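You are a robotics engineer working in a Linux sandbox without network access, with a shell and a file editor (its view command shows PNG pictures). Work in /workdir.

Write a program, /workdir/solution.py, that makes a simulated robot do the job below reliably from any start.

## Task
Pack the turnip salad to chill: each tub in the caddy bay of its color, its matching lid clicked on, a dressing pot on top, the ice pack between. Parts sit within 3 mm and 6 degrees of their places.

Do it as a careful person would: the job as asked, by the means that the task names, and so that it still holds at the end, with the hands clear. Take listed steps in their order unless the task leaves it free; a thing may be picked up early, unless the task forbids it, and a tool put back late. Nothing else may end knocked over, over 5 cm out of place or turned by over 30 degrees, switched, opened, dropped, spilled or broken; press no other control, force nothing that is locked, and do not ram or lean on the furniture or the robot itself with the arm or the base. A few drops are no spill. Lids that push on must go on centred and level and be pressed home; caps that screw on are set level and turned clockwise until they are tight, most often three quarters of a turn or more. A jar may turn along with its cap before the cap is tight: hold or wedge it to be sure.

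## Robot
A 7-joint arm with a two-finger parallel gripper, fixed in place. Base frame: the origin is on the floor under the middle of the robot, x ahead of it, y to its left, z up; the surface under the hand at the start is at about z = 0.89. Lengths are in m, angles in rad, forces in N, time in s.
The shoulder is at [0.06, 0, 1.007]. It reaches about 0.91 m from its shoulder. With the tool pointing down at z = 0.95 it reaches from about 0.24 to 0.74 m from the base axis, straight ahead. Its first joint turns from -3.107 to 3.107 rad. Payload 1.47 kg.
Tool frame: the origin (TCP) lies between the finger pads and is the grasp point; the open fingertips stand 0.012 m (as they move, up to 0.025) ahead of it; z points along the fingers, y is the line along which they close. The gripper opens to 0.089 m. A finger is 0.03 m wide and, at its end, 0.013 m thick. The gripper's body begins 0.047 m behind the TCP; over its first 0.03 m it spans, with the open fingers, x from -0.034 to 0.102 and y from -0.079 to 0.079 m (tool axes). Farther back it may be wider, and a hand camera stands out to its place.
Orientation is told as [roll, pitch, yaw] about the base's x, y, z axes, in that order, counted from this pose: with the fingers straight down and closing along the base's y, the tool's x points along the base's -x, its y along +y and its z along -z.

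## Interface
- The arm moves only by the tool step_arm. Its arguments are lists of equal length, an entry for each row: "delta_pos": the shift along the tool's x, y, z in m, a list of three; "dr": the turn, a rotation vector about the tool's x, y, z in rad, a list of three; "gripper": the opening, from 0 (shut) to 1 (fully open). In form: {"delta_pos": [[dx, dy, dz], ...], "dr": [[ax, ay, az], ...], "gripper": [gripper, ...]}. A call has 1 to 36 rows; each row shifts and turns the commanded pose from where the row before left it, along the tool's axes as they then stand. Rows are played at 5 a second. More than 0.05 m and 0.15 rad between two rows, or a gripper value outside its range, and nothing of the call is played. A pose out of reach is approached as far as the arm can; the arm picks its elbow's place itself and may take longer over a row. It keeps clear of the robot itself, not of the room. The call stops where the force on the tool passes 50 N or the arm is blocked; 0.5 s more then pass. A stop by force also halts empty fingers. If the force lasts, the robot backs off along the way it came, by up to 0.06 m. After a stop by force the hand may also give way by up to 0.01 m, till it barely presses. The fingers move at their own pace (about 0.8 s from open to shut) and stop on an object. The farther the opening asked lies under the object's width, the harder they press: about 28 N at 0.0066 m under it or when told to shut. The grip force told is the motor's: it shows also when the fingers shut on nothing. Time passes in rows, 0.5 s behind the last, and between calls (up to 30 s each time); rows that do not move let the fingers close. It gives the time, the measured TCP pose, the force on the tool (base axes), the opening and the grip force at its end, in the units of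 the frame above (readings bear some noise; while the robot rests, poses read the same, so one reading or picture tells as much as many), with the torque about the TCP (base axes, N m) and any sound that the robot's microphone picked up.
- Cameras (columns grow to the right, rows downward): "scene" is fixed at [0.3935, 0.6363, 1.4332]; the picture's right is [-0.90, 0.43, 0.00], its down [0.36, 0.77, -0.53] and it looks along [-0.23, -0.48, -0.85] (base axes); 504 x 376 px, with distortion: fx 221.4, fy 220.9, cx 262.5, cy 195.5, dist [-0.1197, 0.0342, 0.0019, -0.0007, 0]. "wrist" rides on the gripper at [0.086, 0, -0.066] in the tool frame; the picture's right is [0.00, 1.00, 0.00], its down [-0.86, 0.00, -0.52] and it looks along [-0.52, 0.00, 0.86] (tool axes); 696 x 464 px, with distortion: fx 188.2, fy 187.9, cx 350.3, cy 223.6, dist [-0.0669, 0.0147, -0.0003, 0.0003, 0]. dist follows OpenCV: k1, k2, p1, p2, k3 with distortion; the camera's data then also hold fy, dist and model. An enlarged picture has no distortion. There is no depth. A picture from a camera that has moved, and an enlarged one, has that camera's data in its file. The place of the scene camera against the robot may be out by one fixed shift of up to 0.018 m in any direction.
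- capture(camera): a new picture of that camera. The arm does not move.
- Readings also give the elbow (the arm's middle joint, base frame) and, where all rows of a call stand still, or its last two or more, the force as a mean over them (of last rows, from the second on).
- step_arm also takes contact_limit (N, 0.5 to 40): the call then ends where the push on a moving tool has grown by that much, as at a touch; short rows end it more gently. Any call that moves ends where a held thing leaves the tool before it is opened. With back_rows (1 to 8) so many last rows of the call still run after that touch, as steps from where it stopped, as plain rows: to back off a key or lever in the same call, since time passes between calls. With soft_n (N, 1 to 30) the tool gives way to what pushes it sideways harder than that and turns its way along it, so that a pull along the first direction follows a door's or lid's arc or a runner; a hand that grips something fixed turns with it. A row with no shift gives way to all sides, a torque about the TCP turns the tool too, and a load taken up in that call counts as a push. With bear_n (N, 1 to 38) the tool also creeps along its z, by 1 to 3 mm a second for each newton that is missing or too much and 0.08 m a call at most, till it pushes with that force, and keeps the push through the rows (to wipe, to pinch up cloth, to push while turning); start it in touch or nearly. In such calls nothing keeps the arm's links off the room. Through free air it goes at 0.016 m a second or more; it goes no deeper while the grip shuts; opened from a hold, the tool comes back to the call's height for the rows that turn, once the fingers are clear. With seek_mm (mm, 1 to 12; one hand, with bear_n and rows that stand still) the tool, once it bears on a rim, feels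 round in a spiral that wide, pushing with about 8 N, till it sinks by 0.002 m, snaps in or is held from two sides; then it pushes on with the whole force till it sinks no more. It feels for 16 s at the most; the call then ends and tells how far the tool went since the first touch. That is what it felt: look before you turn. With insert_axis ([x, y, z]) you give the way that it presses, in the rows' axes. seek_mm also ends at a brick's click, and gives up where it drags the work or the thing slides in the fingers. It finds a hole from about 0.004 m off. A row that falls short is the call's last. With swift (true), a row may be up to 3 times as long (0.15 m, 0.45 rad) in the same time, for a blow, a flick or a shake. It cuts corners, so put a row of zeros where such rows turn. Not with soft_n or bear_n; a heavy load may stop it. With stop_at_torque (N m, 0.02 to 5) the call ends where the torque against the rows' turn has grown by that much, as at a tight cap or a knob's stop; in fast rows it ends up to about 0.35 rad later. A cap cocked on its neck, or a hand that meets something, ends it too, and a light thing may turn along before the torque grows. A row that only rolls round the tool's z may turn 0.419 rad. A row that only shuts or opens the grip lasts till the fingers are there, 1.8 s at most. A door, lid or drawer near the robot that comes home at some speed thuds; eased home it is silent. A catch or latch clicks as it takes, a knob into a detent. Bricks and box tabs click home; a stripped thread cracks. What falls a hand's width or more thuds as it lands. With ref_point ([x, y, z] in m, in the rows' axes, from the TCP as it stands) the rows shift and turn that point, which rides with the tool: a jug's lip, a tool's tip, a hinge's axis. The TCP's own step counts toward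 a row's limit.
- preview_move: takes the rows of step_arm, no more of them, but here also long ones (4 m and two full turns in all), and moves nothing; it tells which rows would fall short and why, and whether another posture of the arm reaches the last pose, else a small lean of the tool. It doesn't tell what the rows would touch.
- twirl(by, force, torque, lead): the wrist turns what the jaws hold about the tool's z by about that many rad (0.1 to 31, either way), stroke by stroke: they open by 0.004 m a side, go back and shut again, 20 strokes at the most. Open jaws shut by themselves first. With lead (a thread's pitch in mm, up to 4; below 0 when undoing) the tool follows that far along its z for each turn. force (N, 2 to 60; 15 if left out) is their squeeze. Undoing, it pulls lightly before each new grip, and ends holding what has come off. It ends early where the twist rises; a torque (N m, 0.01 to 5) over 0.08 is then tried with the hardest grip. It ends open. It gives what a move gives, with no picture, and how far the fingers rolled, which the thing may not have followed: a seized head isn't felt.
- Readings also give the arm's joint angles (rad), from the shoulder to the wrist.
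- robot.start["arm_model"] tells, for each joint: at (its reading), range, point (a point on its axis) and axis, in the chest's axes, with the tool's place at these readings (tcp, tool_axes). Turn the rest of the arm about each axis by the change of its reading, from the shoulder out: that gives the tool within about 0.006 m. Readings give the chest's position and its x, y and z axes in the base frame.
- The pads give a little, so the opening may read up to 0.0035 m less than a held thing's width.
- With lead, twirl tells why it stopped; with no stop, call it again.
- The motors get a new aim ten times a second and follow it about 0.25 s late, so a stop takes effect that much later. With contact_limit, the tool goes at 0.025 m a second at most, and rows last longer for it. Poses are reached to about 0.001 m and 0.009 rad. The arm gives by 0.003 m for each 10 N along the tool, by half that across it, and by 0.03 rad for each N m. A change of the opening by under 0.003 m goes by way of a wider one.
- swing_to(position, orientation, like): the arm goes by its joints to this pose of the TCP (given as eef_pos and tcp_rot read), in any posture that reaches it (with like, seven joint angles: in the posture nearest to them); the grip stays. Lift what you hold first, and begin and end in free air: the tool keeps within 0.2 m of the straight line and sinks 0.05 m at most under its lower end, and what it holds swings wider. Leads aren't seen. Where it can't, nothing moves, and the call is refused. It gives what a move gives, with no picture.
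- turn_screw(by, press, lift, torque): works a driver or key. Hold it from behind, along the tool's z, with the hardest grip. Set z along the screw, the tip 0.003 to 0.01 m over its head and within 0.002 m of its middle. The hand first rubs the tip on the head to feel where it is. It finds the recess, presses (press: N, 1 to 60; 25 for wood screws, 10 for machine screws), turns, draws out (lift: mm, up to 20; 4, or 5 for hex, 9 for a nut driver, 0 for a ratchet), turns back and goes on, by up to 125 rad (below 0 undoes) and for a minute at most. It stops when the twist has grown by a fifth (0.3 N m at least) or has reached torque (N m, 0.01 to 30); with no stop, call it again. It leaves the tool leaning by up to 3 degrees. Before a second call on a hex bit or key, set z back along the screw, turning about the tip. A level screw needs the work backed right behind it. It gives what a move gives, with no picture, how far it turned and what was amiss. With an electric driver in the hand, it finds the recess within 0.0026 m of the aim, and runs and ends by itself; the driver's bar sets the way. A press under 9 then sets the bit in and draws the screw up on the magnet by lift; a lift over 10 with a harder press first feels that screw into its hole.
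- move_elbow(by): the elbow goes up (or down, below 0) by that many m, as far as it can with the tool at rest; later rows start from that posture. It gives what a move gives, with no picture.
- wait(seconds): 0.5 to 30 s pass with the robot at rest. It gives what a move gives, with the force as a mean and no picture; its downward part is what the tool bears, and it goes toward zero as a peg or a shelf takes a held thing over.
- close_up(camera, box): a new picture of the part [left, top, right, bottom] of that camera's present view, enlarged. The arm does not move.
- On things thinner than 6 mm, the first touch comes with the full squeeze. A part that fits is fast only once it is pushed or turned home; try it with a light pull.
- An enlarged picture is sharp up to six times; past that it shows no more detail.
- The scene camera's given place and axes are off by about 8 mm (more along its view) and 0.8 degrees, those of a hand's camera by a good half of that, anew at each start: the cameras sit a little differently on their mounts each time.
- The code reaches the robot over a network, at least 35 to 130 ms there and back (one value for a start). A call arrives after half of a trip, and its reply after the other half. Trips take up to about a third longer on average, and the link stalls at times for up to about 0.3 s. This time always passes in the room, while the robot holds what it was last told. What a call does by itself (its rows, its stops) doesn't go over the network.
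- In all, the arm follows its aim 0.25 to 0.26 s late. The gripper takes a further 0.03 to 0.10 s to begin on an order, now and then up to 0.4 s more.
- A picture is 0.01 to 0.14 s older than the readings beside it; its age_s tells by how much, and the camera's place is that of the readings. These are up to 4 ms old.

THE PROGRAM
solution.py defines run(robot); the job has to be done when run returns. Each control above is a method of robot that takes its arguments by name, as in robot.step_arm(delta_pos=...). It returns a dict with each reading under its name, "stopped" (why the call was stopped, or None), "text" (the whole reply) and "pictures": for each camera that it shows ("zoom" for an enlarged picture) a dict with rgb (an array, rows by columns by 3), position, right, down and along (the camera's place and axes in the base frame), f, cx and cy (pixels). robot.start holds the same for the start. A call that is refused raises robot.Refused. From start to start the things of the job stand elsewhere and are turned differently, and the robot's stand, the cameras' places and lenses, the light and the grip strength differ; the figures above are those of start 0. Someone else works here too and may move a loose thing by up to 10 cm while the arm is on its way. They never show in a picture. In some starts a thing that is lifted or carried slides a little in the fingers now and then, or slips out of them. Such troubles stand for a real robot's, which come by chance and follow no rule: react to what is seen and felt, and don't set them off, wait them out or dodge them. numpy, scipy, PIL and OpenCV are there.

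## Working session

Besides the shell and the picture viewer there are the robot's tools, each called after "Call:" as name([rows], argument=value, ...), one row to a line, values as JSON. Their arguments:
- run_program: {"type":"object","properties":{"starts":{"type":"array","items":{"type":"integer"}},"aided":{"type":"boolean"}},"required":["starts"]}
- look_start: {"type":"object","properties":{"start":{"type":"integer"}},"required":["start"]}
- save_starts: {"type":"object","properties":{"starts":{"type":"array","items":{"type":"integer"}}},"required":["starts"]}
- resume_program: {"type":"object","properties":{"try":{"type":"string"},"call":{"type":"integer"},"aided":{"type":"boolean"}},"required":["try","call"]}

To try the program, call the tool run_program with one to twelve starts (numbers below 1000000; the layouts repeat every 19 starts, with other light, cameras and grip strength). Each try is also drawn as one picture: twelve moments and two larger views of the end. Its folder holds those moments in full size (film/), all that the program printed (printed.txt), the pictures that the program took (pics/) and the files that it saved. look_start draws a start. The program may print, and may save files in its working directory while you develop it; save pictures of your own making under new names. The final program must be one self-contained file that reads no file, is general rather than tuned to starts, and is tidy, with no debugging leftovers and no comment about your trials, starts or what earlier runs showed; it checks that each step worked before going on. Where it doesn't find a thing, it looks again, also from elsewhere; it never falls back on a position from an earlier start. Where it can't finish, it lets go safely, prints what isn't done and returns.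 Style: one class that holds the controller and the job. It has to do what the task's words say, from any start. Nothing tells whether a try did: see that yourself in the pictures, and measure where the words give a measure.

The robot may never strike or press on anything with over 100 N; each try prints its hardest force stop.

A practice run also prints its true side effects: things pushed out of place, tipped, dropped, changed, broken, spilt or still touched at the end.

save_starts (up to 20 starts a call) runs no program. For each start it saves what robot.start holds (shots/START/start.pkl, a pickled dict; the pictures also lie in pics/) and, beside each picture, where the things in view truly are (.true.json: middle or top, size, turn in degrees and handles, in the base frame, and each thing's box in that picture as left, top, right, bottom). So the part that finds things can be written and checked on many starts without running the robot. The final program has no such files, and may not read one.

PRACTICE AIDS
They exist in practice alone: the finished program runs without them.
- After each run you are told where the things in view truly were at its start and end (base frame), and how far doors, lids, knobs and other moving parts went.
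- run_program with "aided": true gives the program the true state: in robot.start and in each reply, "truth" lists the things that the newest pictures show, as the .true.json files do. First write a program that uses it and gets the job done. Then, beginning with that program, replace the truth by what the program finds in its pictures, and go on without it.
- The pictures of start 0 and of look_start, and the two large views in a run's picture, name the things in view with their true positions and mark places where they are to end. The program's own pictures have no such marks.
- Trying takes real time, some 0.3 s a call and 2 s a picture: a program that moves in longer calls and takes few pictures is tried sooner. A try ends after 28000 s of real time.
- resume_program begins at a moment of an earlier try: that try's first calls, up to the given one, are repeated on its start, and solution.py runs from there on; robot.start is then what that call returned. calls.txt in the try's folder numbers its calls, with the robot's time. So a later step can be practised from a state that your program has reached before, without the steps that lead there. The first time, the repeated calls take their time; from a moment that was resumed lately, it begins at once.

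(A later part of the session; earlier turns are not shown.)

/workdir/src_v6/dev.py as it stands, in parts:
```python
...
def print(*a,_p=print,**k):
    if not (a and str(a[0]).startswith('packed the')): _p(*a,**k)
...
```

View /workdir/runs/025_start1000/film.png

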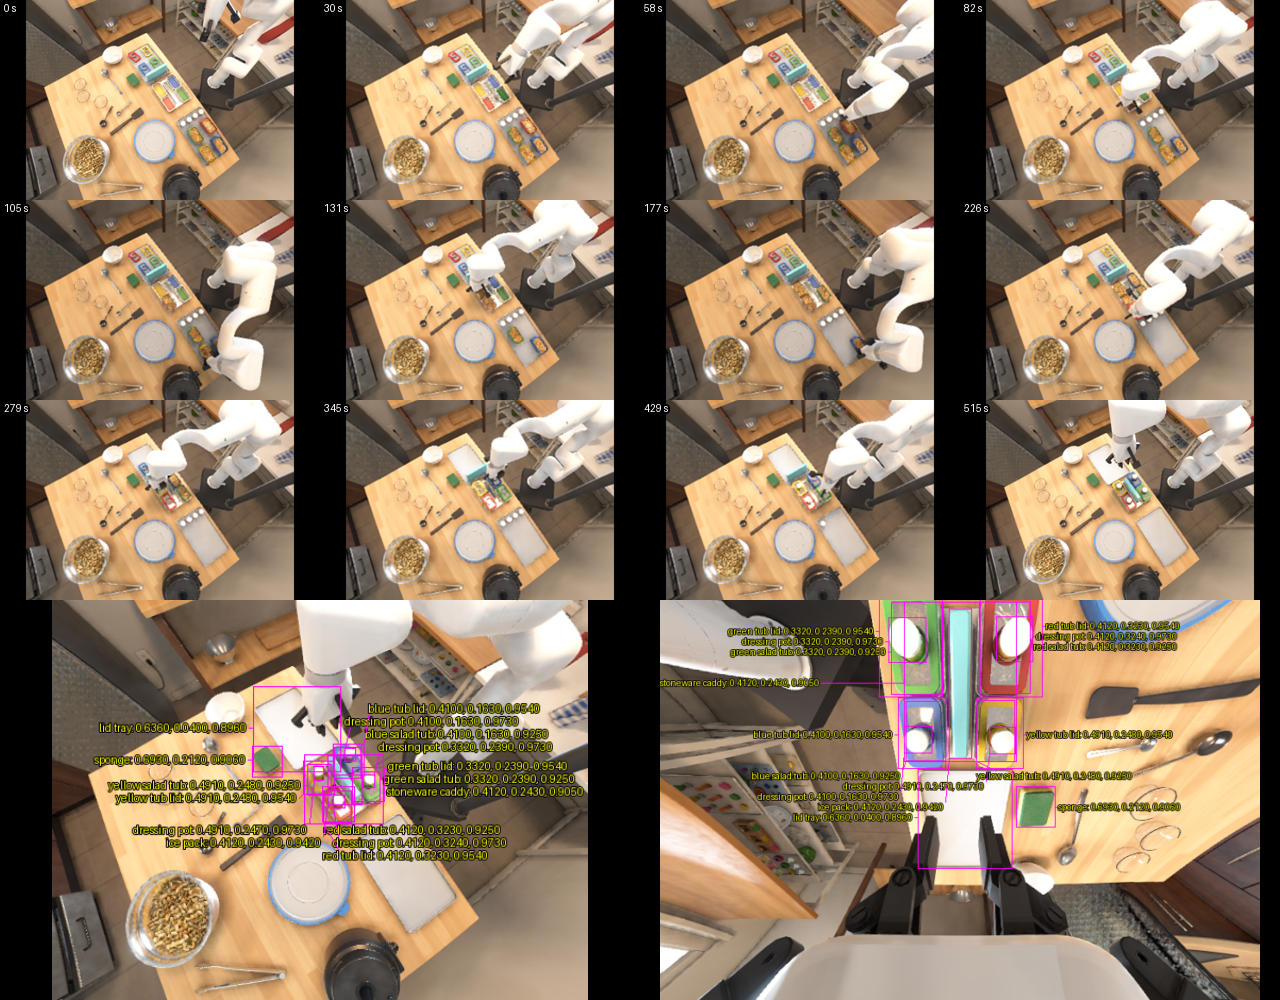

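Call:
run_program(starts=[1002,1003,1004,1005,1006,1007,1008,1009,1010,1011,1012,1013])

```text
start 1002: the program ran to its end; ended at 490 s after 364 calls; force stops 0; side effects: none; picture: runs/026_start1002/film.png
truly, at the start (base frame, m): stoneware caddy middle [0.511, 0.217, 0.905], turned -45.0 degrees; red salad tub middle [0.273, 0.383, 0.92], turned -44.0 degrees; dressing pot middle [0.325, 0.295, 0.913], turned -46.0 degrees; yellow salad tub middle [0.247, 0.541, 0.92], turned -45.0 degrees; dressing pot middle [0.358, 0.327, 0.913], turned -46.0 degrees; green salad tub middle [0.339, 0.447, 0.92], turned -46.0 degrees; dressing pot middle [0.392, 0.36, 0.913], turned -46.0 degrees; blue salad tub middle [0.182, 0.476, 0.92], turned -47.0 degrees; dressing pot middle [0.426, 0.393, 0.913], turned -46.0 degrees; ice pack middle [0.652, 0.082, 0.937], turned 46.0 degrees; red tub lid middle [0.852, -0.048, 0.904], turned -45.0 degrees; yellow tub lid middle [0.786, -0.115, 0.904], turned -44.0 degrees; green tub lid middle [0.69, -0.021, 0.904], turned -43.0 degrees; blue tub lid middle [0.755, 0.047, 0.904], turned -42.0 degrees; tub tray middle [0.283, 0.438, 0.896], turned -46.0 degrees
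truly, at the end (base frame, m): stoneware caddy middle [0.511, 0.217, 0.905], turned -45.0 degrees; red salad tub middle [0.513, 0.297, 0.925], turned -45.0 degrees; dressing pot middle [0.432, 0.215, 0.973], turned -75.0 degrees; yellow salad tub middle [0.591, 0.22, 0.925], turned -45.0 degrees; dressing pot middle [0.592, 0.221, 0.973], turned -76.0 degrees; green salad tub middle [0.432, 0.215, 0.925], turned -45.0 degrees; dressing pot middle [0.513, 0.297, 0.973], turned -46.0 degrees; blue salad tub middle [0.509, 0.139, 0.925], turned -45.0 degrees; dressing pot middle [0.509, 0.138, 0.973], turned -75.0 degrees; ice pack middle [0.512, 0.217, 0.942], turned 136.0 degrees; red tub lid middle [0.513, 0.297, 0.954], turned -45.0 degrees; yellow tub lid middle [0.591, 0.22, 0.954], turned -45.0 degrees; green tub lid middle [0.432, 0.215, 0.954], turned -45.0 degrees; blue tub lid middle [0.509, 0.139, 0.954], turned -45.0 degrees; sponge middle [0.799, 0.177, 0.906]; lid tray middle [0.748, -0.012, 0.896], turned -44.0 degrees
truly, parts that move: processor speed dial turns from 0 (shut) to 100 (open) degrees: 0 at the start, 0 to 0 on the way, 0 at the end
packed the red tub
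packed the yellow tub
packed the green tub
packed the blue tub
packed the red lid
packed the yellow lid
packed the green lid
packed the blue lid
packed the pot for the red lid
packed the pot for the yellow lid
packed the pot for the green lid
packed the pot for the blue lid
packed the ice pack
everything is packed

start 1003: the program ran to its end; ended at 551 s after 409 calls; force stops 0; side effects: none; picture: runs/026_start1003/film.png
truly, at the start (base frame, m): stoneware caddy middle [0.348, 0.279, 0.905], turned -43.0 degrees; red salad tub middle [0.145, 0.448, 0.92], turned -43.0 degrees; dressing pot middle [0.198, 0.36, 0.913], turned -45.0 degrees; yellow salad tub middle [0.117, 0.605, 0.92], turned -44.0 degrees; dressing pot middle [0.231, 0.394, 0.913], turned -45.0 degrees; green salad tub middle [0.21, 0.513, 0.92], turned -45.0 degrees; dressing pot middle [0.264, 0.427, 0.913], turned -45.0 degrees; blue salad tub middle [0.052, 0.54, 0.92], turned -46.0 degrees; dressing pot middle [0.297, 0.46, 0.913], turned -45.0 degrees; ice pack middle [0.488, 0.166, 0.937], turned 48.0 degrees; red tub lid middle [0.704, 0.054, 0.904], turned -46.0 degrees; yellow tub lid middle [0.632, -0.025, 0.904], turned -42.0 degrees; green tub lid middle [0.531, 0.065, 0.904], turned -41.0 degrees; blue tub lid middle [0.593, 0.135, 0.904], turned -40.0 degrees; tub tray middle [0.154, 0.503, 0.896], turned -45.0 degrees; lid tray middle [0.589, 0.076, 0.896], turned -42.0 degrees
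truly, at the end (base frame, m): stoneware caddy middle [0.348, 0.279, 0.905], turned -43.0 degrees; red salad tub middle [0.348, 0.358, 0.925], turned -43.0 degrees; dressing pot middle [0.428, 0.284, 0.973], turned -75.0 degrees; yellow salad tub middle [0.428, 0.283, 0.925], turned -43.0 degrees; dressing pot middle [0.269, 0.273, 0.973], turned -45.0 degrees; green salad tub middle [0.269, 0.274, 0.925], turned -43.0 degrees; dressing pot middle [0.348, 0.359, 0.973], turned -45.0 degrees; blue salad tub middle [0.348, 0.2, 0.925], turned -43.0 degrees; dressing pot middle [0.348, 0.199, 0.973], turned -75.0 degrees; ice pack middle [0.348, 0.279, 0.942], turned 137.0 degrees; red tub lid middle [0.348, 0.358, 0.954], turned -43.0 degrees; yellow tub lid middle [0.428, 0.283, 0.954], turned -43.0 degrees; green tub lid middle [0.269, 0.274, 0.954], turned -43.0 degrees; blue tub lid middle [0.348, 0.2, 0.954], turned -43.0 degrees; lid tray middle [0.589, 0.076, 0.896], turned -42.0 degrees; sponge middle [0.658, 0.247, 0.906]
truly, parts that move: processor speed dial turns from 0 (shut) to 100 (open) degrees: 0 at the start, 0 to 0 on the way, 0 at the end
packed the red tub
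packed the yellow tub
packed the green tub
packed the blue tub
packed the red lid
packed the yellow lid
packed the green lid
packed the blue lid
packed the pot for the red lid
packed the pot for the yellow lid
packed the pot for the green lid
packed the pot for the blue lid
packed the ice pack
everything is packed

start 1004: the program ran to its end; ended at 546 s after 399 calls; force stops 0; side effects: none; picture: runs/026_start1004/film.png
truly, at the start (base frame, m): stoneware caddy middle [0.476, 0.323, 0.905], turned -45.0 degrees; red salad tub middle [0.243, 0.47, 0.92], turned -44.0 degrees; dressing pot middle [0.295, 0.382, 0.913], turned -46.0 degrees; yellow salad tub middle [0.217, 0.628, 0.92], turned -45.0 degrees; dressing pot middle [0.328, 0.415, 0.913], turned -46.0 degrees; green salad tub middle [0.309, 0.534, 0.92], turned -46.0 degrees; dressing pot middle [0.362, 0.447, 0.913], turned -46.0 degrees; blue salad tub middle [0.164, 0.556, 0.92], turned 137.0 degrees; dressing pot middle [0.396, 0.48, 0.913], turned -46.0 degrees; ice pack middle [0.593, 0.196, 0.937], turned 47.0 degrees; red tub lid middle [0.797, 0.071, 0.904], turned -44.0 degrees; yellow tub lid middle [0.733, 0.002, 0.904], turned -43.0 degrees; green tub lid middle [0.634, 0.094, 0.904], turned -42.0 degrees; blue tub lid middle [0.698, 0.163, 0.904], turned -41.0 degrees; lid tray middle [0.692, 0.104, 0.896], turned -43.0 degrees
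truly, at the end (base frame, m): stoneware caddy middle [0.476, 0.323, 0.905], turned -45.0 degrees; red salad tub middle [0.478, 0.403, 0.925], turned -45.0 degrees; dressing pot middle [0.473, 0.244, 0.973], turned -76.0 degrees; yellow salad tub middle [0.555, 0.326, 0.925], turned -45.0 degrees; dressing pot middle [0.478, 0.403, 0.973], turned -45.0 degrees; green salad tub middle [0.396, 0.321, 0.925], turned -45.0 degrees; dressing pot middle [0.556, 0.326, 0.973], turned -76.0 degrees; blue salad tub middle [0.473, 0.244, 0.925], turned 135.0 degrees; dressing pot middle [0.396, 0.322, 0.973], turned -45.0 degrees; ice pack middle [0.476, 0.323, 0.942], turned 135.0 degrees; red tub lid middle [0.478, 0.403, 0.954], turned -45.0 degrees; yellow tub lid middle [0.555, 0.326, 0.954], turned -45.0 degrees; green tub lid middle [0.396, 0.321, 0.954], turned -45.0 degrees; blue tub lid middle [0.473, 0.244, 0.954], turned -45.0 degrees; sponge middle [0.764, 0.283, 0.906]; lid tray middle [0.692, 0.104, 0.896], turned -43.0 degrees
truly, parts that move: processor speed dial turns from 0 (shut) to 100 (open) degrees: 0 at the start, 0 to 0 on the way, 0 at the end
packed the red tub
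packed the yellow tub
packed the green tub
packed the blue tub
packed the red lid
packed the yellow lid
packed the green lid
the blue lid has moved
the blue lid does not sit in its place
packed the blue lid
packed the pot for the red lid
packed the pot for the yellow lid
packed the pot for the green lid
packed the pot for the blue lid
packed the ice pack
everything is packed

start 1005: the program ran to its end; ended at 561 s after 407 calls; force stops 0; side effects: none; picture: runs/026_start1005/film.png
truly, at the start (base frame, m): stoneware caddy middle [0.405, 0.323, 0.905], turned -45.0 degrees; red salad tub middle [0.168, 0.476, 0.92], turned -42.0 degrees; dressing pot middle [0.223, 0.39, 0.913], turned -44.0 degrees; yellow salad tub middle [0.137, 0.633, 0.92], turned -43.0 degrees; dressing pot middle [0.255, 0.424, 0.913], turned -44.0 degrees; green salad tub middle [0.232, 0.542, 0.92], turned -44.0 degrees; dressing pot middle [0.288, 0.458, 0.913], turned -44.0 degrees; blue salad tub middle [0.073, 0.566, 0.92], turned -45.0 degrees; dressing pot middle [0.32, 0.492, 0.913], turned -44.0 degrees; ice pack middle [0.538, 0.176, 0.937], turned 44.0 degrees; red tub lid middle [0.735, 0.039, 0.904], turned -47.0 degrees; yellow tub lid middle [0.667, -0.026, 0.904], turned -46.0 degrees; green tub lid middle [0.573, 0.072, 0.904], turned -45.0 degrees; blue tub lid middle [0.641, 0.137, 0.904], turned -44.0 degrees; lid tray middle [0.632, 0.078, 0.896], turned -46.0 degrees
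truly, at the end (base frame, m): stoneware caddy middle [0.405, 0.323, 0.905], turned -45.0 degrees; red salad tub middle [0.408, 0.404, 0.925], turned -44.0 degrees; dressing pot middle [0.485, 0.325, 0.973], turned -73.0 degrees; yellow salad tub middle [0.484, 0.326, 0.925], turned -44.0 degrees; dressing pot middle [0.408, 0.404, 0.973], turned -73.0 degrees; green salad tub middle [0.326, 0.32, 0.925], turned -45.0 degrees; dressing pot middle [0.404, 0.243, 0.973], turned -73.0 degrees; blue salad tub middle [0.403, 0.244, 0.925], turned -44.0 degrees; dressing pot middle [0.326, 0.32, 0.973], turned -44.0 degrees; ice pack middle [0.405, 0.323, 0.942], turned 135.0 degrees; red tub lid middle [0.408, 0.404, 0.954], turned -44.0 degrees; yellow tub lid middle [0.484, 0.326, 0.954], turned -44.0 degrees; green tub lid middle [0.326, 0.32, 0.954], turned -45.0 degrees; blue tub lid middle [0.403, 0.244, 0.954], turned -44.0 degrees; sponge middle [0.693, 0.283, 0.906]; lid tray middle [0.632, 0.078, 0.896], turned -46.0 degrees
truly, parts that move: processor speed dial turns from 0 (shut) to 100 (open) degrees: 0 at the start, 0 to 0 on the way, 0 at the end
packed the red tub
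packed the yellow tub
packed the green tub
packed the blue tub
packed the red lid
packed the yellow lid
packed the green lid
packed the blue lid
packed the pot for the red lid
packed the pot for the yellow lid
packed the pot for the green lid
packed the pot for the blue lid
packed the ice pack
everything is packed

start 1006: the program ran to its end; ended at 541 s after 391 calls; force stops 0; side effects: none; picture: runs/026_start1006/film.png
truly, at the start (base frame, m): stoneware caddy middle [0.472, 0.313, 0.905], turned -44.0 degrees; red salad tub middle [0.234, 0.492, 0.92], turned -41.0 degrees; dressing pot middle [0.289, 0.407, 0.913], turned -43.0 degrees; yellow salad tub middle [0.201, 0.649, 0.92], turned -42.0 degrees; dressing pot middle [0.321, 0.441, 0.913], turned -43.0 degrees; green salad tub middle [0.297, 0.56, 0.92], turned -43.0 degrees; dressing pot middle [0.354, 0.476, 0.913], turned -43.0 degrees; blue salad tub middle [0.138, 0.582, 0.92], turned -44.0 degrees; dressing pot middle [0.386, 0.51, 0.913], turned -43.0 degrees; ice pack middle [0.602, 0.173, 0.937], turned 45.0 degrees; red tub lid middle [0.8, 0.04, 0.904], turned -46.0 degrees; yellow tub lid middle [0.734, -0.026, 0.904], turned -45.0 degrees; green tub lid middle [0.639, 0.07, 0.904], turned -44.0 degrees; blue tub lid middle [0.705, 0.136, 0.904], turned -43.0 degrees
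truly, at the end (base frame, m): stoneware caddy middle [0.472, 0.313, 0.905], turned -44.0 degrees; red salad tub middle [0.474, 0.393, 0.925], turned -45.0 degrees; dressing pot middle [0.552, 0.317, 0.973], turned -73.0 degrees; yellow salad tub middle [0.551, 0.317, 0.925], turned -44.0 degrees; dressing pot middle [0.474, 0.393, 0.973], turned -73.0 degrees; green salad tub middle [0.392, 0.31, 0.925], turned -44.0 degrees; dressing pot middle [0.392, 0.311, 0.973], turned -73.0 degrees; blue salad tub middle [0.471, 0.234, 0.925], turned -45.0 degrees; dressing pot middle [0.471, 0.234, 0.973], turned -73.0 degrees; ice pack middle [0.472, 0.313, 0.942], turned 136.0 degrees; red tub lid middle [0.474, 0.393, 0.954], turned -45.0 degrees; yellow tub lid middle [0.551, 0.317, 0.954], turned -44.0 degrees; green tub lid middle [0.392, 0.31, 0.954], turned -44.0 degrees; blue tub lid middle [0.471, 0.234, 0.954], turned -45.0 degrees; sponge middle [0.764, 0.283, 0.906]; lid tray middle [0.697, 0.077, 0.896], turned -45.0 degrees
truly, parts that move: processor speed dial turns from 0 (shut) to 100 (open) degrees: 0 at the start, 0 to 0 on the way, 0 at the end
packed the red tub
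packed the yellow tub
packed the green tub
packed the blue tub
packed the red lid
packed the yellow lid
packed the green lid
packed the blue lid
packed the pot for the red lid
packed the pot for the yellow lid
packed the pot for the green lid
packed the pot for the blue lid
packed the ice pack
everything is packed

start 1007: the program ran to its end; ended at 545 s after 377 calls; force stops 0; side effects: none; picture: runs/026_start1007/film.png
truly, at the start (base frame, m): stoneware caddy middle [0.364, 0.283, 0.905], turned -48.0 degrees; red salad tub middle [0.128, 0.442, 0.92], turned -44.0 degrees; dressing pot middle [0.18, 0.354, 0.913], turned -46.0 degrees; yellow salad tub middle [0.102, 0.6, 0.92], turned -45.0 degrees; dressing pot middle [0.214, 0.387, 0.913], turned -46.0 degrees; green salad tub middle [0.194, 0.506, 0.92], turned -46.0 degrees; dressing pot middle [0.247, 0.419, 0.913], turned -46.0 degrees; blue salad tub middle [0.037, 0.535, 0.92], turned -47.0 degrees; dressing pot middle [0.281, 0.452, 0.913], turned -46.0 degrees; ice pack middle [0.51, 0.138, 0.937], turned 49.0 degrees; red tub lid middle [0.718, 0.02, 0.904], turned -42.0 degrees; yellow tub lid middle [0.657, -0.051, 0.904], turned -41.0 degrees; green tub lid middle [0.555, 0.037, 0.904], turned -40.0 degrees; blue tub lid middle [0.616, 0.108, 0.904], turned -39.0 degrees
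truly, at the end (base frame, m): stoneware caddy middle [0.364, 0.283, 0.905], turned -48.0 degrees; red salad tub middle [0.37, 0.362, 0.925], turned -48.0 degrees; dressing pot middle [0.284, 0.285, 0.973], turned -76.0 degrees; yellow salad tub middle [0.444, 0.281, 0.925], turned -47.0 degrees; dressing pot middle [0.37, 0.363, 0.973], turned -75.0 degrees; green salad tub middle [0.285, 0.285, 0.925], turned -48.0 degrees; dressing pot middle [0.444, 0.281, 0.973], turned -75.0 degrees; blue salad tub middle [0.359, 0.204, 0.925], turned -48.0 degrees; dressing pot middle [0.359, 0.204, 0.973], turned -75.0 degrees; ice pack middle [0.365, 0.283, 0.942], turned 132.0 degrees; red tub lid middle [0.37, 0.362, 0.954], turned -48.0 degrees; yellow tub lid middle [0.444, 0.281, 0.954], turned -47.0 degrees; green tub lid middle [0.285, 0.285, 0.954], turned -48.0 degrees; blue tub lid middle [0.359, 0.204, 0.954], turned -48.0 degrees; sponge middle [0.658, 0.248, 0.906]; lid tray middle [0.613, 0.049, 0.896], turned -41.0 degrees
truly, parts that move: processor speed dial turns from 0 (shut) to 100 (open) degrees: 0 at the start, 0 to 0 on the way, 0 at the end
packed the red tub
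packed the yellow tub
packed the green tub
packed the blue tub
packed the red lid
packed the yellow lid
packed the green lid
packed the blue lid
packed the pot for the red lid
packed the pot for the yellow lid
packed the pot for the green lid
packed the pot for the blue lid
packed the ice pack
everything is packed

start 1008: the program ran to its end; ended at 510 s after 377 calls; force stops 0; side effects: none; picture: runs/026_start1008/film.png
truly, at the start (base frame, m): stoneware caddy middle [0.43, 0.346, 0.905], turned -41.0 degrees; red salad tub middle [0.215, 0.518, 0.92], turned -43.0 degrees; dressing pot middle [0.252, 0.436, 0.913], turned 63.0 degrees; yellow salad tub middle [0.188, 0.676, 0.92], turned -44.0 degrees; dressing pot middle [0.301, 0.464, 0.913], turned -45.0 degrees; green salad tub middle [0.28, 0.583, 0.92], turned -45.0 degrees; dressing pot middle [0.335, 0.498, 0.913], turned -45.0 degrees; blue salad tub middle [0.123, 0.611, 0.92], turned -46.0 degrees; dressing pot middle [0.368, 0.531, 0.913], turned -45.0 degrees; ice pack middle [0.566, 0.242, 0.937], turned 45.0 degrees; red tub lid middle [0.762, 0.094, 0.904], turned 129.0 degrees; yellow tub lid middle [0.698, 0.043, 0.904], turned -45.0 degrees; green tub lid middle [0.603, 0.139, 0.904], turned -44.0 degrees; blue tub lid middle [0.669, 0.205, 0.904], turned -43.0 degrees
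truly, at the end (base frame, m): stoneware caddy middle [0.43, 0.346, 0.905], turned -41.0 degrees; red salad tub middle [0.427, 0.427, 0.925], turned -40.0 degrees; dressing pot middle [0.427, 0.427, 0.973], turned 33.0 degrees; yellow salad tub middle [0.509, 0.356, 0.925], turned -40.0 degrees; dressing pot middle [0.434, 0.266, 0.973], turned -75.0 degrees; green salad tub middle [0.35, 0.339, 0.925], turned -40.0 degrees; dressing pot middle [0.35, 0.339, 0.973], turned -45.0 degrees; blue salad tub middle [0.433, 0.267, 0.925], turned -41.0 degrees; dressing pot middle [0.509, 0.356, 0.973], turned -75.0 degrees; ice pack middle [0.43, 0.347, 0.942], turned 139.0 degrees; red tub lid middle [0.427, 0.427, 0.954], turned 139.0 degrees; yellow tub lid middle [0.509, 0.356, 0.954], turned -40.0 degrees; green tub lid middle [0.35, 0.339, 0.954], turned -40.0 degrees; blue tub lid middle [0.433, 0.267, 0.954], turned -41.0 degrees; sponge middle [0.728, 0.318, 0.906]; lid tray middle [0.661, 0.146, 0.896], turned -45.0 degrees
truly, parts that move: processor speed dial turns from 0 (shut) to 100 (open) degrees: 0 at the start, 0 to 0 on the way, 0 at the end
packed the red tub
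packed the yellow tub
packed the green tub
packed the blue tub
packed the red lid
packed the yellow lid
packed the green lid
packed the blue lid
packed the pot for the red lid
packed the pot for the yellow lid
packed the pot for the green lid
packed the pot for the blue lid
packed the ice pack
everything is packed

start 1009: the program ran to its end; ended at 539 s after 388 calls; force stops 0; side effects: none; picture: runs/026_start1009/film.png
truly, at the start (base frame, m): stoneware caddy middle [0.37, 0.359, 0.905], turned -45.0 degrees; red salad tub middle [0.145, 0.518, 0.92], turned -43.0 degrees; dressing pot middle [0.207, 0.416, 0.913], turned 122.0 degrees; yellow salad tub middle [0.117, 0.676, 0.92], turned -44.0 degrees; dressing pot middle [0.231, 0.464, 0.913], turned -45.0 degrees; green salad tub middle [0.21, 0.583, 0.92], turned -45.0 degrees; dressing pot middle [0.264, 0.498, 0.913], turned -45.0 degrees; blue salad tub middle [0.052, 0.611, 0.92], turned -46.0 degrees; dressing pot middle [0.297, 0.531, 0.913], turned -45.0 degrees; ice pack middle [0.485, 0.228, 0.937], turned 49.0 degrees; red tub lid middle [0.692, 0.11, 0.904], turned -42.0 degrees; yellow tub lid middle [0.631, 0.039, 0.904], turned -41.0 degrees; green tub lid middle [0.529, 0.128, 0.904], turned -40.0 degrees; blue tub lid middle [0.59, 0.199, 0.904], turned -39.0 degrees; tub tray middle [0.154, 0.574, 0.896], turned -45.0 degrees
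truly, at the end (base frame, m): stoneware caddy middle [0.37, 0.359, 0.905], turned -45.0 degrees; red salad tub middle [0.372, 0.439, 0.925], turned -45.0 degrees; dressing pot middle [0.291, 0.356, 0.973], turned 123.0 degrees; yellow salad tub middle [0.449, 0.361, 0.925], turned -45.0 degrees; dressing pot middle [0.372, 0.438, 0.973], turned -79.0 degrees; green salad tub middle [0.29, 0.357, 0.925], turned -44.0 degrees; dressing pot middle [0.449, 0.361, 0.973], turned -75.0 degrees; blue salad tub middle [0.367, 0.28, 0.925], turned -45.0 degrees; dressing pot middle [0.367, 0.28, 0.973], turned -75.0 degrees; ice pack middle [0.369, 0.359, 0.942], turned 135.0 degrees; red tub lid middle [0.372, 0.439, 0.954], turned -45.0 degrees; yellow tub lid middle [0.449, 0.361, 0.954], turned -45.0 degrees; green tub lid middle [0.29, 0.357, 0.954], turned -44.0 degrees; blue tub lid middle [0.367, 0.28, 0.954], turned -45.0 degrees; sponge middle [0.657, 0.318, 0.906]; lid tray middle [0.587, 0.14, 0.896], turned -41.0 degrees
truly, parts that move: processor speed dial turns from 0 (shut) to 100 (open) degrees: 0 at the start, 0 to 0 on the way, 0 at the end
packed the red tub
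packed the yellow tub
packed the green tub
packed the blue tub
packed the red lid
packed the yellow lid
packed the green lid
packed the blue lid
the pot for the red lid has moved
the pot for the red lid does not sit in its place
packed the pot for the yellow lid
packed the pot for the green lid
packed the pot for the blue lid
packed the pot for the red lid
packed the ice pack
everything is packed

start 1010: the program ran to its end; ended at 529 s after 382 calls; force stops 0; side effects: none; picture: runs/026_start1010/film.png
truly, at the start (base frame, m): stoneware caddy middle [0.334, 0.323, 0.905], turned -45.0 degrees; red salad tub middle [0.091, 0.488, 0.92], turned -42.0 degrees; dressing pot middle [0.145, 0.402, 0.913], turned -44.0 degrees; yellow salad tub middle [0.06, 0.646, 0.92], turned -43.0 degrees; dressing pot middle [0.177, 0.436, 0.913], turned -44.0 degrees; green salad tub middle [0.154, 0.555, 0.92], turned -44.0 degrees; dressing pot middle [0.21, 0.47, 0.913], turned -44.0 degrees; blue salad tub middle [-0.004, 0.579, 0.92], turned -45.0 degrees; dressing pot middle [0.243, 0.504, 0.913], turned -44.0 degrees; ice pack middle [0.481, 0.157, 0.937], turned 51.0 degrees; red tub lid middle [0.693, 0.046, 0.904], turned -40.0 degrees; yellow tub lid middle [0.634, -0.027, 0.904], turned -39.0 degrees; green tub lid middle [0.529, 0.058, 0.904], turned -38.0 degrees; blue tub lid middle [0.588, 0.131, 0.904], turned -37.0 degrees; lid tray middle [0.586, 0.072, 0.896], turned -39.0 degrees; sponge middle [0.622, 0.283, 0.906]
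truly, at the end (base frame, m): stoneware caddy middle [0.334, 0.323, 0.905], turned -45.0 degrees; red salad tub middle [0.337, 0.403, 0.925], turned -46.0 degrees; dressing pot middle [0.337, 0.402, 0.973], turned -74.0 degrees; yellow salad tub middle [0.413, 0.326, 0.925], turned -45.0 degrees; dressing pot middle [0.255, 0.321, 0.973], turned -74.0 degrees; green salad tub middle [0.255, 0.321, 0.925], turned -45.0 degrees; dressing pot middle [0.331, 0.244, 0.973], turned -74.0 degrees; blue salad tub middle [0.332, 0.244, 0.925], turned -45.0 degrees; dressing pot middle [0.413, 0.326, 0.973], turned -74.0 degrees; ice pack middle [0.334, 0.324, 0.942], turned 135.0 degrees; red tub lid middle [0.337, 0.403, 0.954], turned -46.0 degrees; yellow tub lid middle [0.413, 0.326, 0.954], turned -45.0 degrees; green tub lid middle [0.255, 0.321, 0.954], turned -45.0 degrees; blue tub lid middle [0.332, 0.244, 0.954], turned -45.0 degrees; sponge middle [0.622, 0.283, 0.906]; lid tray middle [0.586, 0.072, 0.896], turned -39.0 degrees
truly, parts that move: processor speed dial turns from 0 (shut) to 100 (open) degrees: 0 at the start, 0 to 0 on the way, 0 at the end
packed the red tub
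packed the yellow tub
packed the green tub
packed the blue tub
packed the red lid
packed the yellow lid
the green lid has moved
the green lid does not sit in its place
packed the blue lid
packed the green lid
packed the pot for the red lid
packed the pot for the yellow lid
packed the pot for the green lid
packed the pot for the blue lid
packed the ice pack
everything is packed

start 1011: the program ran to its end; ended at 533 s after 380 calls; force stops 0; side effects: none; picture: runs/026_start1011/film.png
truly, at the start (base frame, m): stoneware caddy middle [0.427, 0.284, 0.905], turned -48.0 degrees; red salad tub middle [0.206, 0.44, 0.92], turned -42.0 degrees; dressing pot middle [0.26, 0.354, 0.913], turned -44.0 degrees; yellow salad tub middle [0.176, 0.597, 0.92], turned -43.0 degrees; dressing pot middle [0.293, 0.388, 0.913], turned -44.0 degrees; green salad tub middle [0.27, 0.506, 0.92], turned -44.0 degrees; dressing pot middle [0.326, 0.422, 0.913], turned -44.0 degrees; blue salad tub middle [0.112, 0.531, 0.92], turned -45.0 degrees; dressing pot middle [0.358, 0.455, 0.913], turned -44.0 degrees; ice pack middle [0.594, 0.144, 0.937], turned 46.0 degrees; red tub lid middle [0.794, 0.014, 0.904], turned -45.0 degrees; yellow tub lid middle [0.728, -0.053, 0.904], turned -44.0 degrees; green tub lid middle [0.631, 0.041, 0.904], turned -43.0 degrees; blue tub lid middle [0.697, 0.108, 0.904], turned -42.0 degrees; lid tray middle [0.69, 0.05, 0.896], turned -44.0 degrees
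truly, at the end (base frame, m): stoneware caddy middle [0.427, 0.284, 0.905], turned -48.0 degrees; red salad tub middle [0.434, 0.363, 0.925], turned -48.0 degrees; dressing pot middle [0.421, 0.205, 0.973], turned -74.0 degrees; yellow salad tub middle [0.508, 0.282, 0.925], turned -48.0 degrees; dressing pot middle [0.433, 0.363, 0.973], turned -44.0 degrees; green salad tub middle [0.348, 0.286, 0.925], turned -48.0 degrees; dressing pot middle [0.508, 0.282, 0.973], turned -74.0 degrees; blue salad tub middle [0.421, 0.205, 0.925], turned -48.0 degrees; dressing pot middle [0.349, 0.286, 0.973], turned -44.0 degrees; ice pack middle [0.428, 0.283, 0.942], turned 132.0 degrees; red tub lid middle [0.434, 0.363, 0.954], turned -48.0 degrees; yellow tub lid middle [0.508, 0.282, 0.954], turned -48.0 degrees; green tub lid middle [0.348, 0.286, 0.954], turned -48.0 degrees; blue tub lid middle [0.421, 0.205, 0.954], turned -48.0 degrees; sponge middle [0.728, 0.248, 0.906]; lid tray middle [0.69, 0.05, 0.896], turned -44.0 degrees
truly, parts that move: processor speed dial turns from 0 (shut) to 100 (open) degrees: 0 at the start, 0 to 0 on the way, 0 at the end
packed the red tub
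packed the yellow tub
packed the green tub
packed the blue tub
packed the red lid
packed the yellow lid
packed the green lid
packed the blue lid
packed the pot for the red lid
packed the pot for the yellow lid
packed the pot for the green lid
packed the pot for the blue lid
packed the ice pack
everything is packed

start 1012: the program ran to its end; ended at 502 s after 367 calls; force stops 0; side effects: none; picture: runs/026_start1012/film.png
truly, at the start (base frame, m): stoneware caddy middle [0.405, 0.394, 0.905], turned -45.0 degrees; red salad tub middle [0.165, 0.554, 0.92], turned -44.0 degrees; dressing pot middle [0.217, 0.466, 0.913], turned -46.0 degrees; yellow salad tub middle [0.14, 0.712, 0.92], turned -45.0 degrees; dressing pot middle [0.25, 0.498, 0.913], turned -46.0 degrees; green salad tub middle [0.231, 0.618, 0.92], turned -46.0 degrees; dressing pot middle [0.284, 0.531, 0.913], turned -46.0 degrees; blue salad tub middle [0.074, 0.648, 0.92], turned -47.0 degrees; dressing pot middle [0.318, 0.564, 0.913], turned -46.0 degrees; ice pack middle [0.529, 0.262, 0.937], turned 46.0 degrees; red tub lid middle [0.73, 0.133, 0.904], turned -45.0 degrees; yellow tub lid middle [0.665, 0.065, 0.904], turned -44.0 degrees; green tub lid middle [0.568, 0.159, 0.904], turned -43.0 degrees; blue tub lid middle [0.633, 0.227, 0.904], turned -42.0 degrees; lid tray middle [0.626, 0.168, 0.896], turned -44.0 degrees
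truly, at the end (base frame, m): stoneware caddy middle [0.405, 0.394, 0.905], turned -45.0 degrees; red salad tub middle [0.408, 0.474, 0.925], turned -45.0 degrees; dressing pot middle [0.485, 0.396, 0.973], turned -76.0 degrees; yellow salad tub middle [0.484, 0.396, 0.925], turned -45.0 degrees; dressing pot middle [0.408, 0.475, 0.973], turned -76.0 degrees; green salad tub middle [0.325, 0.392, 0.925], turned -45.0 degrees; dressing pot middle [0.404, 0.315, 0.973], turned -76.0 degrees; blue salad tub middle [0.403, 0.315, 0.925], turned -45.0 degrees; dressing pot middle [0.326, 0.392, 0.973], turned -46.0 degrees; ice pack middle [0.405, 0.394, 0.942], turned 135.0 degrees; red tub lid middle [0.408, 0.474, 0.954], turned -45.0 degrees; yellow tub lid middle [0.484, 0.396, 0.954], turned -45.0 degrees; green tub lid middle [0.325, 0.392, 0.954], turned -45.0 degrees; blue tub lid middle [0.403, 0.315, 0.954], turned -45.0 degrees; sponge middle [0.693, 0.354, 0.906]; lid tray middle [0.626, 0.168, 0.896], turned -44.0 degrees
truly, parts that move: processor speed dial turns from 0 (shut) to 100 (open) degrees: 0 at the start, 0 to 0 on the way, 0 at the end
packed the red tub
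packed the yellow tub
packed the green tub
packed the blue tub
packed the red lid
packed the yellow lid
packed the green lid
packed the blue lid
packed the pot for the red lid
packed the pot for the yellow lid
packed the pot for the green lid
packed the pot for the blue lid
packed the ice pack
everything is packed

start 1013: the program ran to its end; ended at 512 s after 373 calls; force stops 0; side effects: none; picture: runs/026_start1013/film.png
truly, at the start (base frame, m): stoneware caddy middle [0.37, 0.288, 0.905], turned -45.0 degrees; red salad tub middle [0.145, 0.448, 0.92], turned -43.0 degrees; dressing pot middle [0.197, 0.36, 0.913], turned -45.0 degrees; yellow salad tub middle [0.117, 0.605, 0.92], turned -44.0 degrees; dressing pot middle [0.231, 0.394, 0.913], turned -45.0 degrees; green salad tub middle [0.21, 0.513, 0.92], turned -45.0 degrees; dressing pot middle [0.264, 0.427, 0.913], turned -45.0 degrees; blue salad tub middle [0.063, 0.53, 0.92], turned 44.0 degrees; dressing pot middle [0.297, 0.46, 0.913], turned -45.0 degrees; ice pack middle [0.513, 0.139, 0.937], turned 49.0 degrees; red tub lid middle [0.72, 0.021, 0.904], turned -42.0 degrees; yellow tub lid middle [0.659, -0.05, 0.904], turned -41.0 degrees; green tub lid middle [0.557, 0.039, 0.904], turned -40.0 degrees; blue tub lid middle [0.619, 0.109, 0.904], turned -39.0 degrees; tub tray middle [0.154, 0.504, 0.896], turned -45.0 degrees
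truly, at the end (base frame, m): stoneware caddy middle [0.37, 0.288, 0.905], turned -45.0 degrees; red salad tub middle [0.372, 0.367, 0.925], turned -45.0 degrees; dressing pot middle [0.45, 0.291, 0.973], turned -75.0 degrees; yellow salad tub middle [0.449, 0.29, 0.925], turned -45.0 degrees; dressing pot middle [0.368, 0.208, 0.973], turned -75.0 degrees; green salad tub middle [0.29, 0.286, 0.925], turned -45.0 degrees; dressing pot middle [0.372, 0.368, 0.973], turned -45.0 degrees; blue salad tub middle [0.367, 0.209, 0.925], turned -45.0 degrees; dressing pot middle [0.29, 0.285, 0.973], turned -45.0 degrees; ice pack middle [0.37, 0.288, 0.942], turned 135.0 degrees; red tub lid middle [0.372, 0.367, 0.954], turned -45.0 degrees; yellow tub lid middle [0.449, 0.29, 0.954], turned -45.0 degrees; green tub lid middle [0.29, 0.286, 0.954], turned -45.0 degrees; blue tub lid middle [0.367, 0.209, 0.954], turned -45.0 degrees; sponge middle [0.658, 0.248, 0.906]; lid tray middle [0.615, 0.05, 0.896], turned -41.0 degrees
truly, parts that move: processor speed dial turns from 0 (shut) to 100 (open) degrees: 0 at the start, 0 to 0 on the way, 0 at the end
packed the red tub
found no free grasp on the yellow tub
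the yellow tub does not sit in its place
packed the green tub
packed the blue tub
packed the yellow tub
packed the red lid
packed the yellow lid
packed the green lid
packed the blue lid
packed the pot for the red lid
packed the pot for the yellow lid
packed the pot for the green lid
packed the pot for the blue lid
packed the ice pack
everything is packed
```

```bash
cd /workdir && ls runs/026_start1008 runs/026_start1008/film; ls runs/026_start1008/pics | wc -l; ls runs/026_start1008/pics | tail -20
```

```text
runs/026_start1008:
calls.txt
film
film.png
pics
printed.txt
solution.py

runs/026_start1008/film:
00_0s.png
01_34s.png
02_61s.png
03_84s.png
04_113s.png
05_144s.png
06_170s.png
07_216s.png
08_274s.png
09_342s.png
10_424s.png
11_510s.png
170
389_zoom.json
389_zoom.png
391_zoom.json
391_zoom.png
393_zoom.json
393_zoom.png
398_zoom.json
398_zoom.png
408_zoom.json
408_zoom.png
410_zoom.json
410_zoom.png
412_zoom.json
412_zoom.png
414_zoom.json
414_zoom.png
416_zoom.json
416_zoom.png
418_zoom.json
418_zoom.png
```

```bash
cd /workdir && python3 - <<'E'
import cv2,glob,numpy as np
fs=sorted(glob.glob('runs/026_start1008/pics/*_zoom.png'),key=lambda f:int(f.split('/')[-1].split('_')[0]))
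sel=[fs[i] for i in (13,15,35,38,-9,-8,-5,-4,-1)]
print(sel)
ims=[cv2.resize(cv2.imread(f),(600,400)) for f in sel]
cv2.imwrite('v/a.png',np.vstack([np.hstack(ims[i:i+3]) for i in (0,3,6)]))
E
```

```text
['runs/026_start1008/pics/049_zoom.png', 'runs/026_start1008/pics/067_zoom.png', 'runs/026_start1008/pics/186_zoom.png', 'runs/026_start1008/pics/196_zoom.png', 'runs/026_start1008/pics/391_zoom.png', 'runs/026_start1008/pics/393_zoom.png', 'runs/026_start1008/pics/410_zoom.png', 'runs/026_start1008/pics/412_zoom.png', 'runs/026_start1008/pics/418_zoom.png']
```

View /workdir/v/a.png

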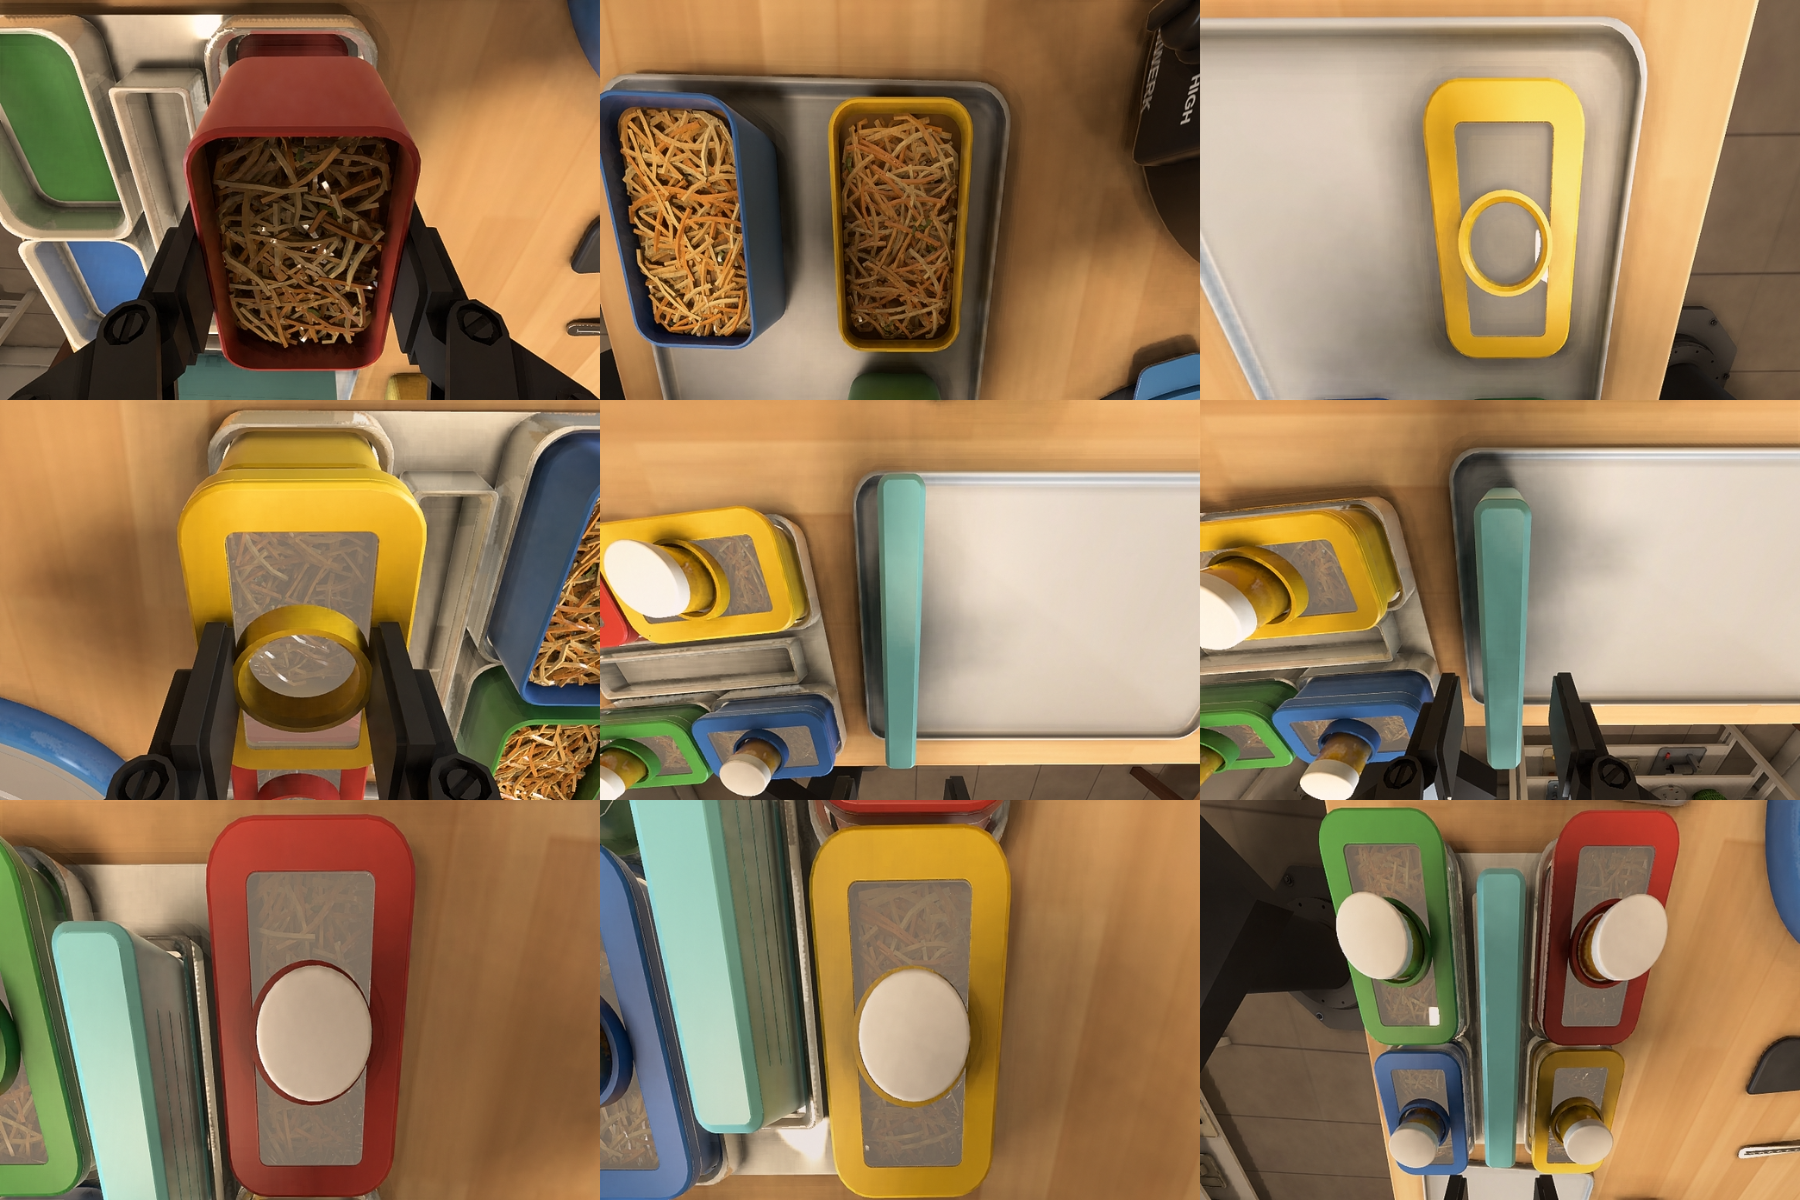

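```bash
cd /workdir && cat > t24.py <<'E'
import numpy as np,sys
# start | caddy x y yaw | red, yellow, green, blue tub x y yaw | 4 pots x y | ice x y yaw   (mm, degrees)
for line in open(sys.argv[1]):
    s,c,t,p,i=[np.array(x.split(),float) for x in line.split('|')]
    a=np.radians(c[2]); R=np.array([[np.cos(a),np.sin(a)],[-np.sin(a),np.cos(a)]]); loc=lambda q:(q-c[:2])@R.T
    bays=np.array([(-1,1),(1,1),(-1,-1),(1,-1)])*(54.5,58); t=t.reshape(4,3); p=loc(p.reshape(4,2))
    dy=lambda y:np.abs((y-c[2]+90)%180-90)
    print(int(s[0]),'tub/lid %.1f'%np.linalg.norm(loc(t[:,:2])-bays,axis=1).max(),'pot %.1f'%max(np.linalg.norm(p-b,axis=1).min() for b in bays),'ice %.1f'%np.linalg.norm(loc(i[:2])),'turn',max(dy(t[:,2]).max(),dy(i[2])))
E
cat > ends1.txt <<'E'
1000|412 243 -44|412 323 136 491 248 -44 332 239 -44 410 163 -44|332 239 491 247 412 324 410 163|412 243 136
1001|334 323 -45|337 402 -45 414 326 -45 255 322 -45 332 244 -45|337 402 414 326 332 244 255 322|334 324 135
1002|511 217 -45|513 297 -45 591 220 -45 432 215 -45 509 139 -45|432 215 592 221 513 297 509 138|512 217 136
1003|348 279 -43|348 358 -43 428 283 -43 269 274 -43 348 200 -43|428 284 269 273 348 359 348 199|348 279 137
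1004|476 323 -45|478 403 -45 555 326 -45 396 321 -45 473 244 135|473 244 478 403 556 326 396 322|476 323 135
1005|405 323 -45|408 404 -44 484 326 -44 326 320 -45 403 244 -44|485 325 408 404 404 243 326 320|405 323 135
1006|472 313 -44|474 393 -45 551 317 -44 392 310 -44 471 234 -45|552 317 474 393 392 311 471 234|472 313 136
1007|364 283 -48|370 362 -48 444 281 -47 285 285 -48 359 204 -48|284 285 370 363 444 281 359 204|365 283 132
1008|430 346 -41|427 427 -40 509 356 -40 350 339 -40 433 267 -41|427 427 434 266 350 339 509 356|430 347 139
1009|370 359 -45|372 439 -45 449 361 -45 290 357 -44 367 280 -45|291 356 372 438 449 361 367 280|369 359 135
1010|334 323 -45|337 403 -46 413 326 -45 255 321 -45 332 244 -45|337 402 255 321 331 244 413 326|334 324 135
1011|427 284 -48|434 363 -48 508 282 -48 348 286 -48 421 205 -48|421 205 433 363 508 282 349 286|428 283 132
1012|405 394 -45|408 474 -45 484 396 -45 325 392 -45 403 315 -45|485 396 408 475 404 315 326 392|405 394 135
1013|370 288 -45|372 367 -45 449 290 -45 290 286 -45 367 209 -45|450 291 368 208 372 368 290 285|370 288 135
E
python3 t24.py ends1.txt
```

```text
1000 tub/lid 1.2 pot 1.8 ice 0.0 turn 0.0
1001 tub/lid 1.6 pot 1.6 ice 1.0 turn 0.0
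1002 tub/lid 1.6 pot 2.1 ice 1.0 turn 1.0
1003 tub/lid 1.4 pot 0.9 ice 0.0 turn 0.0
1004 tub/lid 0.8 pot 1.5 ice 0.0 turn 0.0
1005 tub/lid 1.5 pot 1.5 ice 0.0 turn 1.0
1006 tub/lid 1.0 pot 1.9 ice 0.0 turn 1.0
1007 tub/lid 1.7 pot 1.7 ice 1.0 turn 1.0
1008 tub/lid 2.0 pot 2.0 ice 1.0 turn 1.0
1009 tub/lid 0.8 pot 0.8 ice 1.0 turn 1.0
1010 tub/lid 0.8 pot 0.8 ice 1.0 turn 1.0
1011 tub/lid 1.5 pot 1.6 ice 1.4 turn 0.0
1012 tub/lid 0.7 pot 1.6 ice 0.0 turn 0.0
1013 tub/lid 0.8 pot 0.7 ice 0.0 turn 0.0
```

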